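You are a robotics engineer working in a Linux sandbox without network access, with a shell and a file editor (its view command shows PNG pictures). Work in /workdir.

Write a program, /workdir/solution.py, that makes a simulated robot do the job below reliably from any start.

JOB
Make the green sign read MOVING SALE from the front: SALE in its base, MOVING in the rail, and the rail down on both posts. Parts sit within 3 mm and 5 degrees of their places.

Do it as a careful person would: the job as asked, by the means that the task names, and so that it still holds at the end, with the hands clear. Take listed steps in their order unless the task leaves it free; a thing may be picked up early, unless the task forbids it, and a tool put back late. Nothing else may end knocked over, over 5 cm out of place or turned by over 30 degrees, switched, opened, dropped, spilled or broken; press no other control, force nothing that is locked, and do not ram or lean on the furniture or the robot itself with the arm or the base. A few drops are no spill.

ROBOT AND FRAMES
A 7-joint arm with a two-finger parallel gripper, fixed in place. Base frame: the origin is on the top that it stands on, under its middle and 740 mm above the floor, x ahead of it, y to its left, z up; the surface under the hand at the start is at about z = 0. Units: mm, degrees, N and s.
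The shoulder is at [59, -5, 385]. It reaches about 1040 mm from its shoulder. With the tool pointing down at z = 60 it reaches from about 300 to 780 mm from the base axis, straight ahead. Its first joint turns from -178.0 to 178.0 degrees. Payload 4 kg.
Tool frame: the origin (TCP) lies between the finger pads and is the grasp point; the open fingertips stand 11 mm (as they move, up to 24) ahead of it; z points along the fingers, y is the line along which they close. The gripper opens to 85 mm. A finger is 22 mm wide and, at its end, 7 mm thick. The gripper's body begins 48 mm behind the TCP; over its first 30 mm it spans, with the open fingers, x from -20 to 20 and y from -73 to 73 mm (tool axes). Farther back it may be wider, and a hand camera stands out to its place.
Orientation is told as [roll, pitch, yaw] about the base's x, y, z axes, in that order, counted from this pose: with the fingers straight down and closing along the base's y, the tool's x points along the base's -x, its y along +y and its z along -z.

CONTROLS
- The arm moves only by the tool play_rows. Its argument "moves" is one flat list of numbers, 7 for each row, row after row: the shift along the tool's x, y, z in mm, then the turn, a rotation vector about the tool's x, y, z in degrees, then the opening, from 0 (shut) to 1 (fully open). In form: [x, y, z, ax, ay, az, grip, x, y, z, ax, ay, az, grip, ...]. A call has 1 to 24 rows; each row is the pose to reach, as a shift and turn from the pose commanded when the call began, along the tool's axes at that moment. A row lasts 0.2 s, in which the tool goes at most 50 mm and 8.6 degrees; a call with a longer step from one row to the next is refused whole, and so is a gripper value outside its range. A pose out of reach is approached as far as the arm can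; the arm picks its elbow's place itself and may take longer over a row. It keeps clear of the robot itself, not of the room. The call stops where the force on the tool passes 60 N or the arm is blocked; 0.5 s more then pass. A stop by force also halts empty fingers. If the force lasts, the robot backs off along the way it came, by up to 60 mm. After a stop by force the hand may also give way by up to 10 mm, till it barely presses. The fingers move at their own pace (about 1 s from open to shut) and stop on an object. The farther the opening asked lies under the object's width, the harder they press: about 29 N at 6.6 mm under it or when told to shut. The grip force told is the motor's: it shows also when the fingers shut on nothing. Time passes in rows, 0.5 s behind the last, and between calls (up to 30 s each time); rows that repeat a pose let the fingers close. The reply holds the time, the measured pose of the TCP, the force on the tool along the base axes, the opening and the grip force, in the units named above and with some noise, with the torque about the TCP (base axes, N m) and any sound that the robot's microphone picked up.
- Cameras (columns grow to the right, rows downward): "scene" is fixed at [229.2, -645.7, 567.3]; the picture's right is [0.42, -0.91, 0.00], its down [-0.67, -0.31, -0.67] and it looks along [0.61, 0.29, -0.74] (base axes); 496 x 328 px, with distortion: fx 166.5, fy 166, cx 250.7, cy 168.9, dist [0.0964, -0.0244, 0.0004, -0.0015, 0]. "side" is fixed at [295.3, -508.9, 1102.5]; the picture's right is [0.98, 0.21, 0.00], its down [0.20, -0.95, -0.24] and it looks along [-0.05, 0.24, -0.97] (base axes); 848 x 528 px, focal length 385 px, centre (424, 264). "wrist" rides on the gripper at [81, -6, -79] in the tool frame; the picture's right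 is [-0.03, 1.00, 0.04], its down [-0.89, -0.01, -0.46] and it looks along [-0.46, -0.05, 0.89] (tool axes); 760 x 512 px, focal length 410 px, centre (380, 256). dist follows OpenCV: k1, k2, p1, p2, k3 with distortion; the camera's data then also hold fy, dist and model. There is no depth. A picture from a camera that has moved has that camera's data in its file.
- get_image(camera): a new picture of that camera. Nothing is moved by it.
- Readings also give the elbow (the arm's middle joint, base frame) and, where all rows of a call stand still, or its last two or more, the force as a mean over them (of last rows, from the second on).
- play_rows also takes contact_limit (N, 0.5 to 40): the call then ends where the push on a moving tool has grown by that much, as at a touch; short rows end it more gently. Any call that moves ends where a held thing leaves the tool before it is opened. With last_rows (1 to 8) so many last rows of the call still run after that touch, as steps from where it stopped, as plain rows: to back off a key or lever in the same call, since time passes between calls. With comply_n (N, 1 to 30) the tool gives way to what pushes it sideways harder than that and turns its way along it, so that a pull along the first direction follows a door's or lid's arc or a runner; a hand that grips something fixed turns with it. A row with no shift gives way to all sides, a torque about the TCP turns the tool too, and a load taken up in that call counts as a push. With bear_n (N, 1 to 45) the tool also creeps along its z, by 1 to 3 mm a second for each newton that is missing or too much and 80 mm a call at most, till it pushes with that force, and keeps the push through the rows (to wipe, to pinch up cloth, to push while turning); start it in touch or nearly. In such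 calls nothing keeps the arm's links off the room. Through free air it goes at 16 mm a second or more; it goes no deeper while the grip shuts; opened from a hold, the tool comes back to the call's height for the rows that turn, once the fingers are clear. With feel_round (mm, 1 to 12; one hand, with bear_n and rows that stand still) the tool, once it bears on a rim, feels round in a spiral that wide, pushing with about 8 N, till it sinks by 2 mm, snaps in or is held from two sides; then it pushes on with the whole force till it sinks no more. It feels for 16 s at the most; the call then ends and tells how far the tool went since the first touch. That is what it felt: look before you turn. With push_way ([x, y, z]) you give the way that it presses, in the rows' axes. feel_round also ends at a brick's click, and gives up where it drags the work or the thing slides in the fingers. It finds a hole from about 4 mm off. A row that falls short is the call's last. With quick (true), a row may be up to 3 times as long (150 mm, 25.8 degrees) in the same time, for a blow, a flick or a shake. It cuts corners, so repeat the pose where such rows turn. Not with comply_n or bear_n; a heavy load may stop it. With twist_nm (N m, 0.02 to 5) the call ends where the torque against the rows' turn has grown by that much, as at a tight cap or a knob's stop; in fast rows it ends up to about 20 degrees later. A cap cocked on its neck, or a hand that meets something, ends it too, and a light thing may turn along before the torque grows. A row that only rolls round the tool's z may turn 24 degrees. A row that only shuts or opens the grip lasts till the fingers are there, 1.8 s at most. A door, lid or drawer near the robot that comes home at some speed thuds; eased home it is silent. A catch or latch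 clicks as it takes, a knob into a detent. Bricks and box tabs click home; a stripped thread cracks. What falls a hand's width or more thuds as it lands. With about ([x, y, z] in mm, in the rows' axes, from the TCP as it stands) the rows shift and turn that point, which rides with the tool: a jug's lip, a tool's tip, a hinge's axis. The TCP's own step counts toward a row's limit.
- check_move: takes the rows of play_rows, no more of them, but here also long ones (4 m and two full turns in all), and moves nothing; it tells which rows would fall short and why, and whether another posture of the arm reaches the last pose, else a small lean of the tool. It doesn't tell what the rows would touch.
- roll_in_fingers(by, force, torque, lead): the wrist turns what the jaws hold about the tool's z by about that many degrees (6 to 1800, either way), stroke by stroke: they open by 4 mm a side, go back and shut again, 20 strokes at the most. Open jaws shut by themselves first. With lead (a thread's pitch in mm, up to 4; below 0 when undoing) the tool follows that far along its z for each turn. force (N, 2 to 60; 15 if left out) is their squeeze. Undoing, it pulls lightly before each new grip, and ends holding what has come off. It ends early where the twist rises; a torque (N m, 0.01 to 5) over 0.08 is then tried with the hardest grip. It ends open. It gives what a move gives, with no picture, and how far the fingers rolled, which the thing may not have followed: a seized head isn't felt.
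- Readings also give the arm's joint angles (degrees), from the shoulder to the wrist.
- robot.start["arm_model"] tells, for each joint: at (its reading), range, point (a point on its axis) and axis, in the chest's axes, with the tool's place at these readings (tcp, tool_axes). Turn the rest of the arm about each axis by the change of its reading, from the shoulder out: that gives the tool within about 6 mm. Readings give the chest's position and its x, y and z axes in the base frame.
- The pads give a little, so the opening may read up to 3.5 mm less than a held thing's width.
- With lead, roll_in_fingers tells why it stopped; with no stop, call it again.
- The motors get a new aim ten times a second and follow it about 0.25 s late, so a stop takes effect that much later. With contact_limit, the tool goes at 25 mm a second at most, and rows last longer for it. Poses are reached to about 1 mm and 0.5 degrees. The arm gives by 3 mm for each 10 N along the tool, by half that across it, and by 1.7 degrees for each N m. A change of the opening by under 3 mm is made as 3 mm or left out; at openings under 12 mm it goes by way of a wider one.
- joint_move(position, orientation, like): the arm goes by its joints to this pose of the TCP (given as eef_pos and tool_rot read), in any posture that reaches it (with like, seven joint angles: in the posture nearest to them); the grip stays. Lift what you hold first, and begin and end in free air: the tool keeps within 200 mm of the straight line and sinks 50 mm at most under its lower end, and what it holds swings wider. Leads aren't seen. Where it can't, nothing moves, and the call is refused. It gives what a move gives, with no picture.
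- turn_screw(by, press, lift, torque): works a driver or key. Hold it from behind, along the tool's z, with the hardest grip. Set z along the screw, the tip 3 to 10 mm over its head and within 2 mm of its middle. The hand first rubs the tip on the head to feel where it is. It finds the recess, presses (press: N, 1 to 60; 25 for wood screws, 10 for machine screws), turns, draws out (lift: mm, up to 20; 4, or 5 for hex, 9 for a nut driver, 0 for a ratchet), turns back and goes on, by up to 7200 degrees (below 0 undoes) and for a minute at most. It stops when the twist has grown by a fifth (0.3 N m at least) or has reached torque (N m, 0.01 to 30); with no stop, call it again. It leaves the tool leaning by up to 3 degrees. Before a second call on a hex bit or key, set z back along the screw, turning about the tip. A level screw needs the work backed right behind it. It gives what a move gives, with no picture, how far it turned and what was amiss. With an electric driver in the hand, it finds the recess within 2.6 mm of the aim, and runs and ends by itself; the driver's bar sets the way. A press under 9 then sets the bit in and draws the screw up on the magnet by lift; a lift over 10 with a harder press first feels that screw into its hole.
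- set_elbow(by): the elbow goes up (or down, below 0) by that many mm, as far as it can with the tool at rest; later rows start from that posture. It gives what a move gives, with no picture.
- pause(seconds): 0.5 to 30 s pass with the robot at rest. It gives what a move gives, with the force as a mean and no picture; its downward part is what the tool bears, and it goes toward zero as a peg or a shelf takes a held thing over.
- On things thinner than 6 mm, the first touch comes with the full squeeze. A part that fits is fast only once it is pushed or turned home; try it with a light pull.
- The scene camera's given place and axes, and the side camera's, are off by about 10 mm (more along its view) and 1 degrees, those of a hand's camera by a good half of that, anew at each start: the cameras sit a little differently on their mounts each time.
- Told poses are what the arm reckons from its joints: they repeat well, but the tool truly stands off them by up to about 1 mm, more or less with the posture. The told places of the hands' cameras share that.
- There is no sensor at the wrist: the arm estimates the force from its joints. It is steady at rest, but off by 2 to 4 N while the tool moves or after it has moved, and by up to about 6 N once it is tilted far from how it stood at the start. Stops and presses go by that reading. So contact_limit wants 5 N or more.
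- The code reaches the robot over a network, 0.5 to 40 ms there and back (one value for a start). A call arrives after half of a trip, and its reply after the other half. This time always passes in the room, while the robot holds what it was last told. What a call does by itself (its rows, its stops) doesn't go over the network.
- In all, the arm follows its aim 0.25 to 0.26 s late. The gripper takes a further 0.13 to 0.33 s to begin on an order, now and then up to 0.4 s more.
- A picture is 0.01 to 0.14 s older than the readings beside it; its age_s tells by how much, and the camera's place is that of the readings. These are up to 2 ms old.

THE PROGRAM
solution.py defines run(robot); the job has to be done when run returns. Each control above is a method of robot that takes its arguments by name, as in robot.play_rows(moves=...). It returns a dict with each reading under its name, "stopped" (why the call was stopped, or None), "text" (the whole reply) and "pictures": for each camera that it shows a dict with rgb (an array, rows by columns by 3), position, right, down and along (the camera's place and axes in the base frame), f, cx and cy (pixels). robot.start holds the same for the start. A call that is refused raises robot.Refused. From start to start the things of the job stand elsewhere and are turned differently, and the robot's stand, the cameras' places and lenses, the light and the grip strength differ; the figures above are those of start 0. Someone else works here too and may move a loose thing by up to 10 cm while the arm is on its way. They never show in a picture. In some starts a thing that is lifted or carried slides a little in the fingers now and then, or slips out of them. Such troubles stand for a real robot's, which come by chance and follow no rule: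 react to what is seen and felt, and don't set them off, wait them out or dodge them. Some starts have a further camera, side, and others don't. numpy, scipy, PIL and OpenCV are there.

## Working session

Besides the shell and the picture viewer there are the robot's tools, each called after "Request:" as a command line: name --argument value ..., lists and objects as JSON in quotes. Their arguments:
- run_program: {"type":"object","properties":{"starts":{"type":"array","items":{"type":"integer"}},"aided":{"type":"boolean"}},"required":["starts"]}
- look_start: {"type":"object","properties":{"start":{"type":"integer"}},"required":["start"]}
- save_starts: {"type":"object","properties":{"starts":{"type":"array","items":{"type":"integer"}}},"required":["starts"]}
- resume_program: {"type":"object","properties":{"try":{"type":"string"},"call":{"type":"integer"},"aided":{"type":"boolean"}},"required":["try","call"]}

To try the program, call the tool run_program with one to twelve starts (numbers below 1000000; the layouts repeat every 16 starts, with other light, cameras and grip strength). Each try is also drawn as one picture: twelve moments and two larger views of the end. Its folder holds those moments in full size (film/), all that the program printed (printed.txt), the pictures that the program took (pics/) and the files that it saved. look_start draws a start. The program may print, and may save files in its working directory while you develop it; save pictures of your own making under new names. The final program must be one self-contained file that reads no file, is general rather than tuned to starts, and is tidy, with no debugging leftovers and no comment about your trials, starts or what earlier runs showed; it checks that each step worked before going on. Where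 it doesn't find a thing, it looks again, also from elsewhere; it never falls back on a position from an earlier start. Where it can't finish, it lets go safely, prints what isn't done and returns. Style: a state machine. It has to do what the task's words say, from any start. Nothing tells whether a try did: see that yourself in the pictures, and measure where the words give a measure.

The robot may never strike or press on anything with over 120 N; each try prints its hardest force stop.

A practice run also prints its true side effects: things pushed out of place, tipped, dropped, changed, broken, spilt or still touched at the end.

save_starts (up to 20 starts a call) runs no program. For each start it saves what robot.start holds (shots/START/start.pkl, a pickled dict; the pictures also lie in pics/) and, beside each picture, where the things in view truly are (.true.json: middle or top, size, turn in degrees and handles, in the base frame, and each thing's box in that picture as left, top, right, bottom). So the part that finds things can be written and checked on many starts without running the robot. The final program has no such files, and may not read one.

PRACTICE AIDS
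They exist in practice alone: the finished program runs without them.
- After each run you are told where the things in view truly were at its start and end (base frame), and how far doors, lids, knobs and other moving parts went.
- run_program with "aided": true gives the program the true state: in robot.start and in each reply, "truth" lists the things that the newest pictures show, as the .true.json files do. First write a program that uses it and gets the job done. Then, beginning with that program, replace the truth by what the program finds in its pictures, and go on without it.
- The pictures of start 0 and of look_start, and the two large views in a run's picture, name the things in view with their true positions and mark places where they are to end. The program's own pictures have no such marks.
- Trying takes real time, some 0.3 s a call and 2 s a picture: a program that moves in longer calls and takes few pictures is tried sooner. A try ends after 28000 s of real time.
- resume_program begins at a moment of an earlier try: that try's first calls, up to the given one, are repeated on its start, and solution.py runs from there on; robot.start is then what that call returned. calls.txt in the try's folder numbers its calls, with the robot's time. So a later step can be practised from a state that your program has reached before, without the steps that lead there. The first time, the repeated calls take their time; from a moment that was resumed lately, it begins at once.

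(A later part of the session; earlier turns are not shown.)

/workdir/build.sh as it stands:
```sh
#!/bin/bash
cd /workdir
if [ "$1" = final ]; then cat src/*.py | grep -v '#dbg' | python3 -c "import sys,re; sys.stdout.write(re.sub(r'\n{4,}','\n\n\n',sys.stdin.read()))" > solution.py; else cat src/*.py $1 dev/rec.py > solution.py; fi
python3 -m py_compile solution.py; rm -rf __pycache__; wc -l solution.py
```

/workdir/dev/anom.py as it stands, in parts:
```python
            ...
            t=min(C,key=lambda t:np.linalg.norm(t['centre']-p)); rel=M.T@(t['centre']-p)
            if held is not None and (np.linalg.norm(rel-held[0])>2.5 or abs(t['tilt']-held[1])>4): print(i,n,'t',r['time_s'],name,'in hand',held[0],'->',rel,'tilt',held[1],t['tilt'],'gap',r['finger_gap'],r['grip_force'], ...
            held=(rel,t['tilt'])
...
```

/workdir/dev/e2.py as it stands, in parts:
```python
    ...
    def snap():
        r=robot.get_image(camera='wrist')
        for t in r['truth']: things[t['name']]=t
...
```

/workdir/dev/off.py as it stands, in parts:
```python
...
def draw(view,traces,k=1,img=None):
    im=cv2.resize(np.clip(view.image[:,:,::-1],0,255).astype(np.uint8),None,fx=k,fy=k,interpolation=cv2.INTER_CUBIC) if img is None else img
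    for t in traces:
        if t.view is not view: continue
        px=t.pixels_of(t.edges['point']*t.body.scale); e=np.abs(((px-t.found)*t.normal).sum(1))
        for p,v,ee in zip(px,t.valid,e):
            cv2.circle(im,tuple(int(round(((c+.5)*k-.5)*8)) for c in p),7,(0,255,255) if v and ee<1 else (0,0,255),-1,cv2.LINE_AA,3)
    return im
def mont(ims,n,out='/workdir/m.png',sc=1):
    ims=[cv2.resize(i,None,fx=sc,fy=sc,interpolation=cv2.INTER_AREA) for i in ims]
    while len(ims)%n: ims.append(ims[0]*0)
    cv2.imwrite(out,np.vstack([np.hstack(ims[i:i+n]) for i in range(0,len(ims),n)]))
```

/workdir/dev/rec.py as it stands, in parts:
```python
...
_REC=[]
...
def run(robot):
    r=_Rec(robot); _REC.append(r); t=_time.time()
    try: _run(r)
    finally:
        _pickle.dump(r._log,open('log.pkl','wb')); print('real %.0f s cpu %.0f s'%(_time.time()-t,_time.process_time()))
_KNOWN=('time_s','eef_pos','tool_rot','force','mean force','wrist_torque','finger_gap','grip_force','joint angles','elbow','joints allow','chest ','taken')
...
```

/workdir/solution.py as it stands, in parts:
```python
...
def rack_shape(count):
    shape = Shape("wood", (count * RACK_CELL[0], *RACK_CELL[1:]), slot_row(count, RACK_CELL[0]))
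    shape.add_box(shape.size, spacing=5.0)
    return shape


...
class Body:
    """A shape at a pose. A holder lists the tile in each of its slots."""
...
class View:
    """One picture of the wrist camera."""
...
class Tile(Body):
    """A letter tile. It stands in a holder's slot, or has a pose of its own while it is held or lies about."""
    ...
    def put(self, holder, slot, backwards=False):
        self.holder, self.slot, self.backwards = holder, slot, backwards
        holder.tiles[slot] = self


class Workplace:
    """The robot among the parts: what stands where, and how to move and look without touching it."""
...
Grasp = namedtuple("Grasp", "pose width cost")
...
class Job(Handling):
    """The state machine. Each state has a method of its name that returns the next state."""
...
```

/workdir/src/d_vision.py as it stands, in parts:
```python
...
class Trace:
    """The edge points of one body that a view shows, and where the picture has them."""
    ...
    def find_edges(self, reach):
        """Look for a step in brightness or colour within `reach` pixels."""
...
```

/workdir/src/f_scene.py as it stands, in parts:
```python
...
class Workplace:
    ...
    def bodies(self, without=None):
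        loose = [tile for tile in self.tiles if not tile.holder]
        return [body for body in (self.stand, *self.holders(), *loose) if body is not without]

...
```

Request:
run_program --starts '[0,1,3,5,9,11,12,13,14,15,20,22]' --aided true

```text
start 0: the program ran to its end; ended at 503 s after 302 calls; force stops 0; side effects: none; picture: runs/014_start0/film.png
truly, at the start (base frame, mm): sign rail middle [200.0, -349.0, 11.0], turned -87.0 degrees; letter tile middle [472.0, -620.0, 46.0], turned -89.0 degrees; letter tile middle [442.0, 70.0, 46.0], turned 134.0 degrees; letter tile middle [308.0, 41.0, 46.0], turned 87.0 degrees; letter tile middle [298.0, -687.0, 46.0], turned 67.0 degrees; letter tile middle [487.0, 23.0, 46.0], turned 134.0 degrees; letter tile middle [304.0, -24.0, 46.0], turned 87.0 degrees; letter tile middle [323.0, -627.0, 46.0], turned -116.0 degrees; letter tile middle [476.0, -685.0, 46.0], turned 93.0 degrees; letter tile middle [469.0, -554.0, 46.0], turned 97.0 degrees; letter tile middle [397.0, 117.0, 46.0], turned 134.0 degrees; sign base middle [348.0, -312.0, 69.0], turned -92.0 degrees
truly, at the end (base frame, mm): sign rail middle [347.0, -311.0, 114.0], turned -92.0 degrees; letter tile middle [352.0, -228.0, 54.0], turned -92.0 degrees; letter tile middle [349.0, -284.0, 54.0], turned -93.0 degrees; letter tile middle [347.0, -340.0, 54.0], turned -93.0 degrees; letter tile middle [344.0, -395.0, 54.0], turned -93.0 degrees; letter tile middle [353.0, -173.0, 150.0], turned -93.0 degrees; letter tile middle [351.0, -228.0, 150.0], turned -93.0 degrees; letter tile middle [349.0, -283.0, 150.0], turned -93.0 degrees; letter tile middle [346.0, -339.0, 150.0], turned -93.0 degrees; letter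 tile middle [344.0, -394.0, 150.0], turned -93.0 degrees; letter tile middle [341.0, -449.0, 150.0], turned -93.0 degrees; sign base middle [348.0, -312.0, 69.0], turned -92.0 degrees; tile rack middle [306.0, 9.0, 11.0], turned -93.0 degrees
The sign reads MOVING SALE.
real 504 s cpu 12 s

start 1: the program ran to its end; ended at 229 s after 140 calls; force stops 0; side effects: none; picture: runs/014_start1/film.png
truly, at the start (base frame, mm): sign rail middle [295.0, 36.0, 4.0], turned -148.0 degrees; letter tile middle [212.0, -403.0, 39.0], turned 53.0 degrees; letter tile middle [711.0, -13.0, 39.0], turned 38.0 degrees; letter tile middle [598.0, 249.0, 39.0], turned 64.0 degrees; letter tile middle [40.0, -240.0, 39.0], turned 42.0 degrees; letter tile middle [660.0, -53.0, 39.0], turned 38.0 degrees; letter tile middle [569.0, 190.0, 39.0], turned 64.0 degrees; letter tile middle [88.0, -196.0, 39.0], turned -137.0 degrees; letter tile middle [172.0, -455.0, 39.0], turned -128.0 degrees; letter tile middle [251.0, -351.0, 39.0], turned 52.0 degrees; letter tile middle [762.0, 28.0, 39.0], turned 38.0 degrees; sign base middle [405.0, -84.0, 61.0], turned -141.0 degrees
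truly, at the end (base frame, mm): sign rail middle [295.0, 36.0, 4.0], turned -148.0 degrees; letter tile middle [469.0, -31.0, 47.0], turned -141.0 degrees; letter tile middle [426.0, -67.0, 47.0], turned -141.0 degrees; letter tile middle [384.0, -102.0, 47.0], turned -141.0 degrees; letter tile middle [341.0, -136.0, 47.0], turned -141.0 degrees; letter tile middle [660.0, -53.0, 39.0], turned 38.0 degrees; letter tile middle [569.0, 190.0, 39.0], turned 64.0 degrees; letter tile middle [88.0, -196.0, 39.0], turned -137.0 degrees; letter tile middle [172.0, -455.0, 39.0], turned -128.0 degrees; letter tile middle [251.0, -351.0, 39.0], turned 52.0 degrees; letter tile middle [762.0, 28.0, 39.0], turned 38.0 degrees; sign base middle [405.0, -84.0, 61.0], turned -141.0 degrees; tile rack middle [64.0, -218.0, 4.0], turned -138.0 degrees; tile rack middle [212.0, -403.0, 4.0], turned -127.0 degrees; tile rack middle [711.0, -13.0, 4.0], turned -142.0 degrees
SHIFT_RAIL: there is no room to fill the rail
real 228 s cpu 10 s

start 3: the program ran to its end; ended at 224 s after 134 calls; force stops 0; side effects: none; picture: runs/014_start3/film.png
truly, at the start (base frame, mm): sign rail middle [298.0, 8.0, 9.0], turned -141.0 degrees; letter tile middle [197.0, -362.0, 44.0], turned 9.0 degrees; letter tile middle [651.0, -9.0, 44.0], turned 43.0 degrees; letter tile middle [622.0, 198.0, 44.0], turned 38.0 degrees; letter tile middle [61.0, -248.0, 44.0], turned 1.0 degrees; letter tile middle [605.0, -52.0, 44.0], turned 43.0 degrees; letter tile middle [572.0, 159.0, 44.0], turned 41.0 degrees; letter tile middle [124.0, -247.0, 44.0], turned 1.0 degrees; letter tile middle [135.0, -372.0, 44.0], turned 9.0 degrees; letter tile middle [259.0, -352.0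, 44.0], turned 5.0 degrees; letter tile middle [697.0, 33.0, 44.0], turned 43.0 degrees; tile rack middle [197.0, -362.0, 9.0], turned -171.0 degrees; sign base middle [363.0, -100.0, 65.0], turned -132.0 degrees; tile rack middle [92.0, -248.0, 9.0], turned -179.0 degrees
truly, at the end (base frame, mm): sign rail middle [298.0, 8.0, 9.0], turned -141.0 degrees; letter tile middle [417.0, -41.0, 51.0], turned -132.0 degrees; letter tile middle [382.0, -80.0, 51.0], turned -132.0 degrees; letter tile middle [345.0, -120.0, 51.0], turned -132.0 degrees; letter tile middle [310.0, -159.0, 51.0], turned -132.0 degrees; letter tile middle [605.0, -52.0, 44.0], turned 43.0 degrees; letter tile middle [572.0, 159.0, 44.0], turned 41.0 degrees; letter tile middle [124.0, -247.0, 44.0], turned 1.0 degrees; letter tile middle [135.0, -372.0, 44.0], turned 9.0 degrees; letter tile middle [259.0, -352.0, 44.0], turned 5.0 degrees; letter tile middle [697.0, 33.0, 44.0], turned 43.0 degrees; sign base middle [363.0, -100.0, 65.0], turned -132.0 degrees; tile rack middle [197.0, -362.0, 9.0], turned -171.0 degrees; tile rack middle [92.0, -248.0, 9.0], turned -179.0 degrees; tile rack middle [651.0, -9.0, 9.0], turned -137.0 degrees
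SHIFT_RAIL: there is no room to fill the rail
real 229 s cpu 9 s

start 5: the program ran to its end; ended at 514 s after 294 calls; force stops 0; side effects: none; picture: runs/014_start5/film.png
truly, at the start (base frame, mm): sign rail middle [380.0, 240.0, 8.0], turned 60.0 degrees; letter tile middle [313.0, -268.0, 43.0], turned 71.0 degrees; letter tile middle [731.0, 278.0, 43.0], turned 86.0 degrees; letter tile middle [630.0, 387.0, 43.0], turned 90.0 degrees; letter tile middle [221.0, -188.0, 43.0], turned 48.0 degrees; letter tile middle [726.0, 213.0, 43.0], turned 86.0 degrees; letter tile middle [629.0, 322.0, 43.0], turned 90.0 degrees; letter tile middle [264.0, -140.0, 43.0], turned -136.0 degrees; letter tile middle [292.0, -329.0, 43.0], turned 71.0 degrees; letter tile middle [335.0, -206.0, 43.0], turned -109.0 degrees; letter tile middle [735.0, 343.0, 43.0], turned 86.0 degrees; sign base middle [461.0, 37.0, 65.0], turned -129.0 degrees; tile rack middle [630.0, 355.0, 8.0], turned -90.0 degrees
truly, at the end (base frame, mm): sign rail middle [461.0, 37.0, 110.0], turned 51.0 degrees; letter tile middle [514.0, 102.0, 51.0], turned -129.0 degrees; letter tile middle [478.0, 58.0, 51.0], turned -129.0 degrees; letter tile middle [444.0, 15.0, 51.0], turned -129.0 degrees; letter tile middle [409.0, -27.0, 51.0], turned -129.0 degrees; letter tile middle [548.0, 145.0, 146.0], turned -129.0 degrees; letter tile middle [514.0, 102.0, 146.0], turned -129.0 degrees; letter tile middle [478.0, 59.0, 146.0], turned -129.0 degrees; letter tile middle [444.0, 16.0, 146.0], turned -129.0 degrees; letter tile middle [409.0, -27.0, 146.0], turned -129.0 degrees; letter tile middle [374.0, -70.0, 146.0], turned -129.0 degrees; sign base middle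 [461.0, 37.0, 65.0], turned -129.0 degrees; tile rack middle [243.0, -164.0, 8.0], turned -132.0 degrees
The sign reads MOVING SALE.
real 522 s cpu 12 s

start 9: the program ran to its end; ended at 528 s after 314 calls; force stops 0; side effects: none; picture: runs/014_start9/film.png
truly, at the start (base frame, mm): sign rail middle [306.0, 99.0, 7.0], turned 52.0 degrees; letter tile middle [114.0, -426.0, 41.0], turned 47.0 degrees; letter tile middle [599.0, 84.0, 41.0], turned 53.0 degrees; letter tile middle [577.0, 205.0, 41.0], turned 50.0 degrees; letter tile middle [-3.0, -258.0, 41.0], turned 47.0 degrees; letter tile middle [561.0, 34.0, 41.0], turned 53.0 degrees; letter tile middle [537.0, 157.0, 41.0], turned 50.0 degrees; letter tile middle [40.0, -212.0, 41.0], turned 47.0 degrees; letter tile middle [71.0, -473.0, 41.0], turned 47.0 degrees; letter tile middle [157.0, -380.0, 41.0], turned 47.0 degrees; letter tile middle [638.0, 134.0, 41.0], turned 49.0 degrees; tile rack middle [557.0, 181.0, 7.0], turned -130.0 degrees; tile rack middle [599.0, 84.0, 7.0], turned -127.0 degrees
truly, at the end (base frame, mm): sign rail middle [332.0, -111.0, 106.0], turned 47.0 degrees; letter tile middle [387.0, -52.0, 49.0], turned -133.0 degrees; letter tile middle [350.0, -91.0, 49.0], turned -133.0 degrees; letter tile middle [314.0, -130.0, 49.0], turned -133.0 degrees; letter tile middle [278.0, -170.0, 49.0], turned -133.0 degrees; letter tile middle [424.0, -13.0, 141.0], turned -133.0 degrees; letter tile middle [387.0, -52.0, 141.0], turned -133.0 degrees; letter tile middle [351.0, -91.0, 141.0], turned -133.0 degrees; letter tile middle [315.0, -130.0, 141.0], turned -133.0 degrees; letter tile middle [278.0, -169.0, 141.0], turned -133.0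 degrees; letter tile middle [242.0, -209.0, 141.0], turned -133.0 degrees; sign base middle [332.0, -111.0, 63.0], turned -133.0 degrees; tile rack middle [599.0, 84.0, 7.0], turned -127.0 degrees; tile rack middle [18.0, -235.0, 7.0], turned -133.0 degrees
The sign reads MOVING SALE.
real 552 s cpu 12 s

start 11: the program ran to its end; ended at 525 s after 317 calls; force stops 0; side effects: none; picture: runs/014_start11/film.png
truly, at the start (base frame, mm): sign rail middle [89.0, 339.0, 9.0], turned -91.0 degrees; letter tile middle [434.0, -66.0, 45.0], turned 75.0 degrees; letter tile middle [475.0, 604.0, 45.0], turned 77.0 degrees; letter tile middle [264.0, 709.0, 45.0], turned 120.0 degrees; letter tile middle [322.0, -53.0, 45.0], turned 83.0 degrees; letter tile middle [460.0, 540.0, 45.0], turned 77.0 degrees; letter tile middle [292.0, 650.0, 45.0], turned 116.0 degrees; letter tile middle [331.0, 13.0, 45.0], turned -101.0 degrees; letter tile middle [417.0, -129.0, 45.0], turned 75.0 degrees; letter tile middle [452.0, -3.0, 45.0], turned 75.0 degrees; letter tile middle [490.0, 668.0, 45.0], turned 77.0 degrees; sign base middle [313.0, 302.0, 68.0], turned -91.0 degrees; tile rack middle [278.0, 679.0, 9.0], turned -64.0 degrees
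truly, at the end (base frame, mm): sign rail middle [313.0, 304.0, 113.0], turned -91.0 degrees; letter tile middle [314.0, 388.0, 53.0], turned -91.0 degrees; letter tile middle [313.0, 332.0, 53.0], turned -91.0 degrees; letter tile middle [312.0, 276.0, 53.0], turned -91.0 degrees; letter tile middle [311.0, 220.0, 53.0], turned -91.0 degrees; letter tile middle [315.0, 444.0, 149.0], turned -91.0 degrees; letter tile middle [314.0, 388.0, 149.0], turned -91.0 degrees; letter tile middle [313.0, 332.0, 149.0], turned -91.0 degrees; letter tile middle [312.0, 277.0, 149.0], turned -91.0 degrees; letter tile middle [311.0, 221.0, 149.0], turned -91.0 degrees; letter tile middle [310.0, 165.0, 149.0], turned -91.0 degrees; sign base middle [313.0, 303.0, 68.0], turned -91.0 degrees; tile rack middle [327.0, -20.0, 9.0], turned -97.0 degrees; tile rack middle [278.0, 679.0, 9.0], turned -64.0 degrees; tile rack middle [475.0, 604.0, 9.0], turned -103.0 degrees; tile rack middle [434.0, -66.0, 9.0], turned -105.0 degrees
INSPECT: a part is no longer where it was
real 547 s cpu 12 s

start 12: the program ran to its end; ended at 515 s after 316 calls; force stops 0; side effects: none; picture: runs/014_start12/film.png
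truly, at the start (base frame, mm): sign rail middle [376.0, -98.0, 3.0], turned -48.0 degrees; letter tile middle [807.0, -212.0, 37.0], turned 130.0 degrees; letter tile middle [339.0, 303.0, 37.0], turned 131.0 degrees; letter tile middle [196.0, 258.0, 37.0], turned 146.0 degrees; letter tile middle [695.0, -303.0, 37.0], turned 160.0 degrees; letter tile middle [380.0, 256.0, 37.0], turned 131.0 degrees; letter tile middle [247.0, 224.0, 37.0], turned 146.0 degrees; letter tile middle [637.0, -282.0, 37.0], turned 160.0 degrees; letter tile middle [847.0, -259.0, 37.0], turned 130.0 degrees; letter tile middle [767.0, -165.0, 37.0], turned 130.0 degrees; letter tile middle [299.0, 349.0, 37.0], turned 131.0 degrees; sign base middle [485.0, 9.0, 58.0], turned -42.0 degrees; tile rack middle [666.0, -293.0, 3.0], turned -20.0 degrees; tile rack middle [807.0, -212.0, 3.0], turned -50.0 degrees
truly, at the end (base frame, mm): sign rail middle [485.0, 9.0, 100.0], turned -42.0 degrees; letter tile middle [426.0, 62.0, 44.0], turned -42.0 degrees; letter tile middle [465.0, 27.0, 44.0], turned -41.0 degrees; letter tile middle [505.0, -8.0, 44.0], turned -42.0 degrees; letter tile middle [544.0, -42.0, 44.0], turned -42.0 degrees; letter tile middle [388.0, 96.0, 134.0], turned -42.0 degrees; letter tile middle [427.0, 62.0, 134.0], turned -42.0 degrees; letter tile middle [466.0, 27.0, 134.0], turned -42.0 degrees; letter tile middle [506.0, -8.0, 134.0], turned -42.0 degrees; letter tile middle [544.0, -43.0, 134.0], turned -42.0 degrees; letter tile middle [583.0, -78.0, 134.0], turned -42.0 degrees; sign base middle [485.0, 10.0, 58.0], turned -42.0 degrees; tile rack middle [666.0, -293.0, 3.0], turned -20.0 degrees
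The sign reads MOVING SALE.
real 541 s cpu 12 s

start 13: the program ran to its end; ended at 155 s after 86 calls; force stops 0; side effects: none; picture: runs/014_start13/film.png
truly, at the start (base frame, mm): sign rail middle [184.0, 200.0, 7.0], turned -92.0 degrees; letter tile middle [393.0, -108.0, 43.0], turned 84.0 degrees; letter tile middle [464.0, 572.0, 43.0], turned 102.0 degrees; letter tile middle [218.0, 638.0, 43.0], turned 72.0 degrees; letter tile middle [262.0, -123.0, 43.0], turned 68.0 degrees; letter tile middle [478.0, 508.0, 43.0], turned 102.0 degrees; letter tile middle [197.0, 576.0, 43.0], turned 72.0 degrees; letter tile middle [289.0, -64.0, 43.0], turned 65.0 degrees; letter tile middle [386.0, -173.0, 43.0], turned 84.0 degrees; letter tile middle [401.0, -43.0, 43.0], turned 84.0 degrees; letter tile middle [450.0, 636.0, 43.0], turned -81.0 degrees; sign base middle [317.0, 254.0, 65.0], turned -93.0 degrees; tile rack middle [464.0, 572.0, 7.0], turned -78.0 degrees
truly, at the end (base frame, mm): sign rail middle [184.0, 200.0, 7.0], turned -92.0 degrees; letter tile middle [321.0, 337.0, 50.0], turned -93.0 degrees; letter tile middle [412.0, 421.0, 33.0], turned -158.0 degrees; letter tile middle [218.0, 638.0, 43.0], turned 72.0 degrees; letter tile middle [262.0, -123.0, 43.0], turned 68.0 degrees; letter tile middle [478.0, 508.0, 43.0], turned 102.0 degrees; letter tile middle [197.0, 576.0, 43.0], turned 72.0 degrees; letter tile middle [289.0, -64.0, 43.0], turned 65.0 degrees; letter tile middle [386.0, -173.0, 43.0], turned 84.0 degrees; letter tile middle [401.0, -43.0, 43.0], turned 84.0 degrees; letter tile middle [450.0, 636.0, 43.0], turned -81.0 degrees; tile rack middle [464.0, 572.0, 7.0], turned -78.0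 degrees; sign base middle [317.0, 254.0, 65.0], turned -93.0 degrees; tile rack middle [207.0, 607.0, 7.0], turned -108.0 degrees
SEAT_TILE: the arm did not arrive (the held thing left the tool; the commanded pose is now the measured one)
real 154 s cpu 9 s

start 14: the program ran to its end; ended at 240 s after 153 calls; force stops 0; side effects: none; picture: runs/014_start14/film.png
truly, at the start (base frame, mm): sign rail middle [211.0, 211.0, 2.0], turned -96.0 degrees; letter tile middle [389.0, -296.0, 35.0], turned 76.0 degrees; letter tile middle [402.0, 471.0, 35.0], turned 109.0 degrees; letter tile middle [310.0, 447.0, 35.0], turned -104.0 degrees; letter tile middle [201.0, -241.0, 35.0], turned -129.0 degrees; letter tile middle [424.0, 414.0, 35.0], turned 111.0 degrees; letter tile middle [292.0, 389.0, 35.0], turned 73.0 degrees; letter tile middle [240.0, -194.0, 35.0], turned 49.0 degrees; letter tile middle [374.0, -355.0, 35.0], turned 76.0 degrees; letter tile middle [404.0, -236.0, 35.0], turned 76.0 degrees; letter tile middle [380.0, 528.0, 35.0], turned 111.0 degrees; sign base middle [323.0, 114.0, 56.0], turned -102.0 degrees; tile rack middle [389.0, -296.0, 2.0], turned -104.0 degrees; tile rack middle [220.0, -218.0, 2.0], turned -130.0 degrees
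truly, at the end (base frame, mm): sign rail middle [211.0, 210.0, 2.0], turned -95.0 degrees; letter tile middle [339.0, 190.0, 43.0], turned -102.0 degrees; letter tile middle [329.0, 140.0, 43.0], turned -102.0 degrees; letter tile middle [318.0, 89.0, 43.0], turned -102.0 degrees; letter tile middle [308.0, 38.0, 43.0], turned -102.0 degrees; letter tile middle [424.0, 414.0, 35.0], turned 111.0 degrees; letter tile middle [292.0, 389.0, 35.0], turned 73.0 degrees; letter tile middle [240.0, -194.0, 35.0], turned 49.0 degrees; letter tile middle [374.0, -355.0, 35.0], turned 76.0 degrees; letter tile middle [404.0, -236.0, 35.0], turned 76.0 degrees; letter tile middle [380.0, 528.0, 35.0], turned 111.0 degrees; sign base middle [323.0, 114.0, 56.0], turned -102.0 degrees; tile rack middle [301.0, 418.0, 2.0], turned -107.0 degrees; tile rack middle [402.0, 471.0, 2.0], turned -69.0 degrees; tile rack middle [220.0, -218.0, 2.0], turned -130.0 degrees
SHIFT_RAIL: the arm did not arrive (stopped in row 6: the held thing left the tool; the commanded pose is now the measured one)
real 237 s cpu 10 s

start 15: the program ran to its end; ended at 493 s after 311 calls; force stops 0; side effects: none; picture: runs/014_start15/film.png
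truly, at the start (base frame, mm): sign rail middle [204.0, 288.0, 8.0], turned -87.0 degrees; letter tile middle [470.0, -101.0, 42.0], turned 79.0 degrees; letter tile middle [409.0, 588.0, 42.0], turned 60.0 degrees; letter tile middle [249.0, 609.0, 42.0], turned 116.0 degrees; letter tile middle [283.0, -126.0, 42.0], turned 89.0 degrees; letter tile middle [378.0, 533.0, 42.0], turned 60.0 degrees; letter tile middle [273.0, 550.0, 42.0], turned 112.0 degrees; letter tile middle [284.0, -63.0, 42.0], turned 89.0 degrees; letter tile middle [458.0, -163.0, 42.0], turned 79.0 degrees; letter tile middle [482.0, -38.0, 42.0], turned 79.0 degrees; letter tile middle [441.0, 643.0, 42.0], turned 60.0 degrees; sign base middle [350.0, 250.0, 64.0], turned -96.0 degrees; tile rack middle [409.0, 588.0, 8.0], turned -120.0 degrees; tile rack middle [261.0, 579.0, 8.0], turned -68.0 degrees
truly, at the end (base frame, mm): sign rail middle [350.0, 250.0, 108.0], turned -96.0 degrees; letter tile middle [358.0, 330.0, 50.0], turned -96.0 degrees; letter tile middle [353.0, 277.0, 50.0], turned -97.0 degrees; letter tile middle [347.0, 223.0, 50.0], turned -97.0 degrees; letter tile middle [341.0, 170.0, 50.0], turned -96.0 degrees; letter tile middle [364.0, 383.0, 142.0], turned -96.0 degrees; letter tile middle [358.0, 330.0, 142.0], turned -96.0 degrees; letter tile middle [353.0, 277.0, 142.0], turned -96.0 degrees; letter tile middle [347.0, 224.0, 142.0], turned -96.0 degrees; letter tile middle [340.0, 169.0, 142.0], turned -96.0 degrees; letter tile middle [335.0, 116.0, 142.0], turned -96.0 degrees; sign base middle [350.0, 250.0, 64.0], turned -96.0 degrees
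The sign reads MOVING SALE.
real 515 s cpu 12 s

start 20: the program ran to its end; ended at 487 s after 306 calls; force stops 0; side effects: sign i is still touched; picture: runs/014_start20/film.png
truly, at the start (base frame, mm): sign rail middle [326.0, -59.0, 6.0], turned -45.0 degrees; letter tile middle [769.0, -141.0, 40.0], turned 155.0 degrees; letter tile middle [323.0, 312.0, 40.0], turned 147.0 degrees; letter tile middle [143.0, 250.0, 40.0], turned 180.0 degrees; letter tile middle [573.0, -267.0, 40.0], turned 119.0 degrees; letter tile middle [377.0, 278.0, 40.0], turned 147.0 degrees; letter tile middle [207.0, 249.0, 40.0], turned 180.0 degrees; letter tile middle [543.0, -211.0, 40.0], turned 119.0 degrees; letter tile middle [829.0, -163.0, 40.0], turned 159.0 degrees; letter tile middle [710.0, -119.0, 40.0], turned 159.0 degrees; letter tile middle [270.0, 346.0, 40.0], turned 147.0 degrees; sign base middle [408.0, 46.0, 62.0], turned -45.0 degrees; tile rack middle [558.0, -239.0, 6.0], turned -61.0 degrees; tile rack middle [769.0, -141.0, 6.0], turned -21.0 degrees
truly, at the end (base frame, mm): sign rail middle [382.0, -172.0, 6.0], turned -46.0 degrees; letter tile middle [350.0, 103.0, 48.0], turned -45.0 degrees; letter tile middle [389.0, 65.0, 48.0], turned -45.0 degrees; letter tile middle [427.0, 27.0, 48.0], turned -45.0 degrees; letter tile middle [466.0, -11.0, 48.0], turned -45.0 degrees; letter tile middle [288.0, -76.0, 40.0], turned -46.0 degrees; letter tile middle [326.0, -114.0, 40.0], turned -46.0 degrees; letter tile middle [363.0, -153.0, 40.0], turned -45.0 degrees; letter tile middle [400.0, -191.0, 51.0], turned -45.0 degrees; letter tile middle [710.0, -119.0, 40.0], turned 159.0 degrees; letter tile middle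 [270.0, 346.0, 40.0], turned 147.0 degrees; tile rack middle [558.0, -239.0, 6.0], turned -61.0 degrees; sign base middle [408.0, 46.0, 62.0], turned -45.0 degrees; tile rack middle [769.0, -141.0, 6.0], turned -21.0 degrees
SEAT_TILE: the part does not go in
real 544 s cpu 11 s

start 22: the program ran to its end; ended at 138 s after 97 calls; force stops 0; side effects: sign s is still touched; picture: runs/014_start22/film.png
truly, at the start (base frame, mm): sign rail middle [301.0, 48.0, 5.0], turned -136.0 degrees; letter tile middle [184.0, -402.0, 41.0], turned 3.0 degrees; letter tile middle [702.0, 42.0, 41.0], turned 23.0 degrees; letter tile middle [614.0, 254.0, 41.0], turned 41.0 degrees; letter tile middle [98.0, -253.0, 41.0], turned 76.0 degrees; letter tile middle [641.0, 16.0, 41.0], turned 23.0 degrees; letter tile middle [564.0, 211.0, 41.0], turned 41.0 degrees; letter tile middle [113.0, -189.0, 41.0], turned 76.0 degrees; letter tile middle [119.0, -405.0, 41.0], turned 3.0 degrees; letter tile middle [250.0, -399.0, 41.0], turned 4.0 degrees; letter tile middle [762.0, 68.0, 41.0], turned 23.0 degrees; tile rack middle [589.0, 232.0, 5.0], turned -139.0 degrees
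truly, at the end (base frame, mm): sign rail middle [301.0, 48.0, 5.0], turned -136.0 degrees; letter tile middle [460.0, 2.0, 49.0], turned -135.0 degrees; letter tile middle [702.0, 42.0, 41.0], turned 23.0 degrees; letter tile middle [614.0, 254.0, 41.0], turned 41.0 degrees; letter tile middle [98.0, -253.0, 41.0], turned 76.0 degrees; letter tile middle [641.0, 16.0, 41.0], turned 23.0 degrees; letter tile middle [564.0, 211.0, 41.0], turned 41.0 degrees; letter tile middle [113.0, -189.0, 41.0], turned 76.0 degrees; letter tile middle [119.0, -405.0, 41.0], turned 3.0 degrees; letter tile middle [250.0, -399.0, 41.0], turned 4.0 degrees; letter tile middle [762.0, 68.0, 41.0], turned 23.0 degrees; sign base middle [401.0, -59.0, 63.0], turned -135.0 degrees; tile rack middle [702.0, 42.0, 5.0], turned -157.0 degrees; tile rack middle [589.0, 232.0, 5.0], turned -139.0 degrees; tile rack middle [105.0, -221.0, 5.0], turned -104.0 degrees
SEAT_TILE: the part does not go in
real 155 s cpu 9 s
```

```bash
cd /workdir && sed -i "s/ or abs(t\['tilt'\]-held\[1\])>4//" dev/anom.py && python3 dev/anom.py runs/014_start* | cut -c1-230; for s in 20 22; do echo "=== $s"; tail -50 runs/014_start$s/notes.txt | grep -A14 '^[0-9]* TILE' | cut -c1-170; done; for s in 0 11 9; do echo "=== $s"; grep SHIFT runs/014_start$s/notes.txt; grep -A30 FETCH_RAIL runs/014_start$s/notes.txt; done
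```

```text
== runs/014_start0 303
== runs/014_start1 141
== runs/014_start11 318
== runs/014_start12 317
== runs/014_start13 87
84 joint_move 155.0 ['heard: thud', 'stopped: the held thing left the tool; the commanded pose is now the measured one'] [408.3, 415.2, 249.4] 0.0 25.8
== runs/014_start14 154
64 play_rows t 112.8 letter tile in hand [ -1.7  -0.2 -29.2] -> [ -1.3  -0.5 -31.7] tilt 0 0 gap 11.2 26.5 z 84.7 [0.0, -4.9, 75.6]
109 joint_move t 186.4 letter tile in hand [ -5.7  -0.6 -27.8] -> [ -6.4  -0.5 -30.4] tilt 0 1 gap 11.2 26.6 z 229.0 [0.0, -15.0, -101.6]
151 play_rows 239.8 ['chest axes: [[1.0, 0.0, 0.0], [0.0, 1.0, 0.0], [0.0, 0.0, 1.0]]', 'stopped in row 6: the held thing left the tool; the commanded pose is now the measured one'] [211.6, 217.5, 100.6] 0.0 18.5
== runs/014_start15 312
54 joint_move t 94.0 letter tile in hand [  0.2  -1.5 -29.2] -> [ -0.9  -0.2 -35.9] tilt 0 0 gap 11.7 26.8 z 236.9 [-0.1, 0.1, 171.3]
98 play_rows t 164.7 letter tile in hand [ -3.5   0.5 -30.2] -> [ -3.5   0.6 -33.4] tilt 0 1 gap 11.7 26.9 z 164.6 [0.0, -4.9, -96.5]
201 joint_move t 312.3 letter tile in hand [ -8.2  -0.5 -28. ] -> [ -8.5  -0.1 -31.3] tilt 4 2 gap 11.7 26.7 z 237.3 [0.1, -19.9, -87.8]
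247 joint_move t 380.4 letter tile in hand [ -6.2  -0.5 -29. ] -> [ -7.1   0.5 -32.7] tilt 7 2 gap 11.7 26.3 z 236.4 [-0.1, -15.3, -87.3]
270 play_rows t 410.2 letter tile in hand [  3.4  -1.3 -29.1] -> [  4.8  -1.3 -35.2] tilt 1 3 gap 11.7 26.9 z 237.5 [0.2, 9.9, -119.9]
271 joint_move t 418.2 letter tile in hand [  4.8  -1.3 -35.2] -> [  6.3  -0.2 -38.9] tilt 3 4 gap 11.7 26.3 z 237.4 [-0.2, 10.1, 92.1]
== runs/014_start20 307
97 joint_move t 188.3 letter tile in hand [ -6.2  -0.4 -29.8] -> [ -7.5   0.3 -33.3] tilt 0 2 gap 11.8 26.5 z 235.1 [-0.1, -14.9, -44.6]
139 joint_move t 244.8 letter tile in hand [ -0.2  -0.3 -29.9] -> [ -0.4   0.1 -34.3] tilt 0 0 gap 11.8 27.5 z 235.3 [0.0, 0.1, -44.6]
224 joint_move t 383.7 letter tile in hand [ -2.7   0.8 -30.3] -> [ -2.7  -0.5 -35.9] tilt 0 1 gap 11.8 26.8 z 235.0 [0.2, -4.8, 135.1]
266 joint_move t 448.5 letter tile in hand [ -5.   -0.1 -30.1] -> [ -6.2  -0.5 -35.2] tilt 0 2 gap 11.8 27.0 z 234.6 [-0.2, -14.8, 134.9]
== runs/014_start22 98
55 play_rows t 95.3 letter tile in hand [  0.2   0.3 -31. ] -> [  0.3   0.3 -48. ] tilt 0 3 gap 12.0 30.8 z 236.0 [0.0, 0.0, 3.0]
== runs/014_start3 135
== runs/014_start5 295
== runs/014_start9 315
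=== 20
254 TILE I 1.522 [-10.99  77.18   0.    33.07   3.    54.99 169.05] [-32.    51.19   0.   101.48  -5.07  42.05  -9.08] lean -15.0
258   confirm 198.0 1.00 [ 1.13  0.42 -0.16] [-0.   -0.    0.16]
263   picked 0.86 [-2.   -0.01  0.03] [-0.17 -0.   -0.04] y 0.09 11.8
264 SEAT_TILE 435.9
268   load 0.72 [ 3.71 -0.03 -0.78] [ 0.02 -3.69 -0.02] 11.8
268   confirm 420.0 0.82 [-0.1  -0.25 -0.03] [ 0.    0.   -0.08]
270   lower 0 0 [ 0.31 -0.08  5.82] [ 1.2  -0.35  2.3 ] True
271   load 0.82 [-0.2  -0.03 -1.41] [ 0.01 -2.45 -0.01] 11.8
273   lower 0 0 [-0.59  0.18  5.23] [ 0.   -0.71  1.9 ] True
274   load 0.83 [ 0.3  -0.   -1.05] [ 0.   -2.42 -0.  ] 11.8
276   lower 2 0 [2.39 0.36 4.91] [-0.98 -1.28  1.8 ] True
277   load 0.81 [ 0.35 -0.03 -0.91] [ 0.   -2.11 -0.01] 11.8
279   lower -2 0 [-1.7  -0.82 13.94] [ 0.5  -0.78  1.3 ] True
280   load 0.75 [-0.27 -0.02  1.97] [ 0.01  0.98 -0.  ] 11.8
282   lower 0 1.6 [-1.19  2.09  5.64] [ 0.64 -0.63  1.1 ] True
=== 22
43 TILE S 0.0 [ -72.87   46.52    0.    112.08    0.     21.4  -104.33] [  0.12  44.4    0.   115.78   0.    19.82  45.08] lean -0.0
48   confirm 198.0 1.00 [ 0.69 -1.05 -0.03] [ 0.   -0.    0.05]
53   picked 0.96 [-0.52 -0.12 -0.01] [ 0.03 -0.01  0.07] y 0.06 12.0
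54 SEAT_TILE 93.8
59   load 0.66 [0.87 0.02 1.3 ] [ 0.01  0.05 -0.01] 12.0
59   confirm 430.0 0.92 [ 0.03  0.19 -0.12] [ 0.   -0.    0.02]
61   lower 0 0 [ 1.04  0.39 17.71] [ 0.84 -1.98 -0.3 ] True
62   load 0.68 [-0.86 -0.04  0.58] [0.01 1.01 0.02] 12.0
64   lower 0 0 [ 0.14 -0.26 17.81] [ 2.68 -2.41  0.9 ] True
65   load 0.67 [-0.88 -0.04  0.47] [0.01 1.   0.02] 12.0
67   lower 2 0 [ 0.49  0.27 17.51] [ 0.27 -2.97 -0.9 ] True
68   load 0.75 [-1.91 -0.03 -0.68] [-0.    2.39  0.02] 12.0
70   lower -2 0 [-1.35 -0.16 17.38] [ 3.24 -3.97 -1.  ] True
71   load 0.72 [-1.37  0.   -1.86] [-0.01  2.12  0.01] 12.0
73   lower 0 1.6 [ 0.77  1.29 14.11] [ 0.97 -4.25 -0.3 ] True
=== 0
277 FETCH_RAIL 445.0
280   confirm 420.0 1.00 [0.53 0.54 0.03] [-0.02  0.    0.05]
285   picked 0.88 [-0.21 -0.22 -0.06] [-0.19  0.03 -0.  ] y 0.22 33.5
287 SEAT_RAIL 459.7
288   load 0.89 [-0.5   0.02 -0.48] [ 0.01  0.06 -0.01] 33.5
288   confirm 430.0 0.77 [ 0.08 -0.4  -0.09] [ 0.    0.   -0.07]
290   lower 0 0 [-0.31 -0.23  0.41] [-1.92  0.41  5.4 ] False
291   load 0.87 [-0.32 -0.   -0.72] [-0.02 -0.27 -0.03] 33.5
294 INSPECT 471.6
298   confirm 430.0 0.67 [-0.76 -0.44 -0.13] [0.   0.01 0.22]
298   read [('S', 0.96), ('A', 0.96), ('L', 0.98), ('E', 0.96)]
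302   confirm 420.0 0.80 [-0.92  0.16  0.09] [ 0.01 -0.    0.2 ]
302   read [('M', 0.97), ('O', 0.96), ('V', 0.98), ('I', 0.99), ('N', 0.96), ('G', 0.96)]
=== 11
133 SHIFT_RAIL 220.8
133 SHIFT -40.0 80.0 0.0 0.229 [True, False]
291 FETCH_RAIL 482.5
295   confirm 420.0 0.83 [ 1.18  0.19 -0.08] [0.02 0.   0.08]
300   picked 0.91 [ 0.11  0.19 -0.02] [ 0.17 -0.01 -0.01] y 0.2 34.1
302 SEAT_RAIL 499.1
303   load 0.89 [0.72 0.01 0.04] [-0.01 -0.32 -0.02] 34.1
303   confirm 430.0 0.81 [ 0.01  0.39 -0.19] [ 0.   -0.   -0.15]
305   lower 0 0 [-0.17  0.35 -0.05] [ 0.42 -1.19  0.5 ] False
306   load 0.77 [ 0.33  0.01 -0.58] [-0.    0.23 -0.01] 34.1
309 INSPECT 511.6
311       >> REFUSED joint_move it found no way there; nothing moved
315   confirm 430.0 0.27 [1.16 5.97 0.03] [-0.    0.   -0.21]
315 TROUBLE a part is no longer where it was
315 GIVE_UP 524.7
=== 9
131 SHIFT_RAIL 230.0
131 SHIFT -40.0 60.0 0.0 0.596 [True, True]
291 FETCH_RAIL 492.0
294   confirm 420.0 1.00 [ 0.   -0.07 -0.05] [-0.01  0.   -0.07]
299   picked 0.95 [ 0.12 -0.01 -0.02] [-0.13 -0.    0.01] y -0.05 32.4
301 SEAT_RAIL 506.4
302   load 0.91 [-0.17 -0.   -0.25] [-0.    0.19 -0.01] 32.4
302   confirm 430.0 0.85 [ 0.3  -0.23  0.04] [ 0.   0.  -0.1]
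304   lower 0 0 [-0.28  0.29  0.01] [0.17 0.71 6.7 ] False
305   load 0.97 [-0.43  0.01 -0.34] [-0.02  0.35 -0.01] 32.4
308 INSPECT 519.0
312   confirm 430.0 0.68 [-0.08  0.45 -0.04] [ 0.   -0.01  0.05]
312   read [('S', 0.97), ('A', 0.98), ('L', 0.97), ('E', 0.96)]
314   confirm 420.0 0.82 [-0.58  0.23  0.07] [-0.   -0.   -0.03]
314   read [('M', 0.97), ('O', 0.97), ('V', 0.98), ('I', 0.99), ('N', 0.96), ('G', 0.96)]
```

```bash
cd /workdir && cat > dev/snap.py <<'E'
def _snap(job):
    H=job.holders() if job.base else []
    H=[job.base,job.rail,*job.racks] if job.base else []
    return dict(mount=job.eye.mount.copy(),white=job.eye.white.copy(),table=job.table,scale=job.scale,
        holders=[(len(h.tiles),h.pose.copy()) for h in H],
        tiles=[(t.letter,H.index(t.holder) if t.holder else None,t.slot,t.backwards,None if t.pose is None else t.pose.copy()) for t in job.tiles],
        load=None if job.load is None else ('rail' if job.load is job.rail else job.tiles.index(job.load)),
        grip=None if job.grip is None else job.grip.copy(),grasp=tuple(job.grasp) if getattr(job,'grasp',None) else None,
        target=(H.index(job.target[0]),job.target[1]) if getattr(job,'target',None) else None,
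        tile=job.tiles.index(job.tile) if getattr(job,'tile',None) in job.tiles else None,
        reading={k:v for k,v in job.arm.reading.items() if k!='pictures'},opening=job.arm.opening,
        caller=[f.name for f in __import__('traceback').extract_stack()[-7:-2]])
E
cat > dev/replay.py <<'E'
"""replay runs with their own program, to get snapshots at each look"""
import sys,os
exec(open('/workdir/dev/off.py').read()); exec(open('/workdir/dev/snap.py').read())
for run_ in sys.argv[1:]:
    L=load(run_); src=open(run_+'/solution.py').read().split('# ---- development recorder')[0]
    G={'__name__':'x','_tb':__import__('traceback')}; exec(src,G); S={}
    class Refused(Exception): pass
    class End(BaseException): pass
    class Fake:
        start=L[0][2]; i=0
        def __getattr__(s,name):
            if name=='Refused': return Refused
            def call(**kw):
                s.i+=1
                if s.i>=len(L) or L[s.i][0]!=name: raise End()
                if isinstance(L[s.i][2],str): raise Refused(L[s.i][2])
                return L[s.i][2]
            return call
    f=Fake(); look0=G['Workplace'].look
    def look(self):
        v=look0(self); S[f.i]=_snap(self); return v
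    G['Workplace'].look=look
    try: G['run'](f)
    except End: pass
    print(run_,f.i,len(L),len(S)); pickle.dump(S,open(run_+'/snaps.pkl','wb'))
E
cat >> dev/off.py <<'E'
_cache={}
def run_data(run):
    if run not in _cache:
        _cache.clear(); _cache[run]=load(run),pickle.load(open(run+'/snaps.pkl','rb'))
    return _cache[run]
def job_at(run,i):
    L,S=run_data(run); s=S[i]
    class R: start=L[0][2]
    j=Job(R); j.eye.mount=s['mount']; j.eye.white=s['white']; j.table=s['table']; j.scale=s['scale']
    H=[Body({4:base_shape,6:rail_shape}.get(n,lambda:rack_shape(n))(),p,j.scale) for n,p in s['holders']]
    if H: j.base,j.rail,*j.racks=H
    for letter,h,slot,back,pose in s['tiles']:
        t=Tile(j.scale); t.letter=letter; t.pose=pose; j.tiles.append(t)
        if h is not None: t.put(H[h],slot,back)
    j.load=None if s['load'] is None else j.rail if s['load']=='rail' else j.tiles[s['load']]
    j.grip=s['grip']; j.grasp=s['grasp'] and Grasp(*s['grasp'][:3])
    if s['target']: j.target=(H[s['target'][0]],s['target'][1])
    if s['tile'] is not None: j.tile=j.tiles[s['tile']]
    j.arm.reading=s['reading']; j.arm.aim=j.arm.pose; j.arm.opening=s['opening']
    v=View(j.eye,L[i][2]['pictures']['wrist'],j.arm.gap); v.truth=L[i][2].get('truth')
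    return j,v
E
cat >> dev/rec.py <<'E'
_SNAPS={}
_look0=Workplace.look
def _look(self):
    v=_look0(self); _SNAPS[len(_REC[0]._log)-1]=_snap(self); return v
Workplace.look=_look
E
sed -i "s/_pickle.dump(r._log,open('log.pkl','wb'));/_pickle.dump(r._log,open('log.pkl','wb')); _pickle.dump(_SNAPS,open('snaps.pkl','wb'));/" dev/rec.py
sed -i 's#\$1 dev/rec.py#$1 dev/snap.py dev/rec.py#' build.sh
(python3 dev/replay.py runs/013_start{2,6,7,10,12,4} runs/014_start{0,1,3} & python3 dev/replay.py runs/014_start{5,9,11,12,13,14,15,20,22}; wait) 2>&1 | grep runs/
```

```text
runs/013_start2 254 255 48
runs/013_start6 310 311 61
runs/013_start7 172 173 33
runs/013_start10 107 108 26
runs/013_start12 226 227 45
runs/013_start4 249 250 53
runs/014_start0 302 303 72
runs/014_start1 140 141 35
runs/014_start3 134 135 33
runs/014_start5 294 295 72
runs/014_start9 314 315 74
runs/014_start11 317 318 75
runs/014_start12 316 317 80
runs/014_start13 86 87 22
runs/014_start14 153 154 37
runs/014_start15 311 312 75
runs/014_start20 306 307 81
runs/014_start22 97 98 28
```

```bash
cd /workdir && cat > /tmp/a.py <<'E'
exec(open('dev/off.py').read())
ims=[]
for run in ('runs/014_start0','runs/014_start20','runs/014_start12','runs/014_start15'):
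    L,S=run_data(run)
    ks=[i for i,s in S.items() if isinstance(s['load'],int)]
    for i in (ks[0],ks[1],ks[12],ks[13]):
        j,v=job_at(run,i); j.load.pose=v.tool@j.grip
        t=Trace(v,j.load,j.bodies(),False,0.0).find_edges(3)
        im=draw(v,[t],2); c=int(t.pixels[:,0].mean()*2)
        ims.append(im[380:,c-100:c+100])
mont(ims,8)
E
python3 /tmp/a.py
```

```text
(no output)
```

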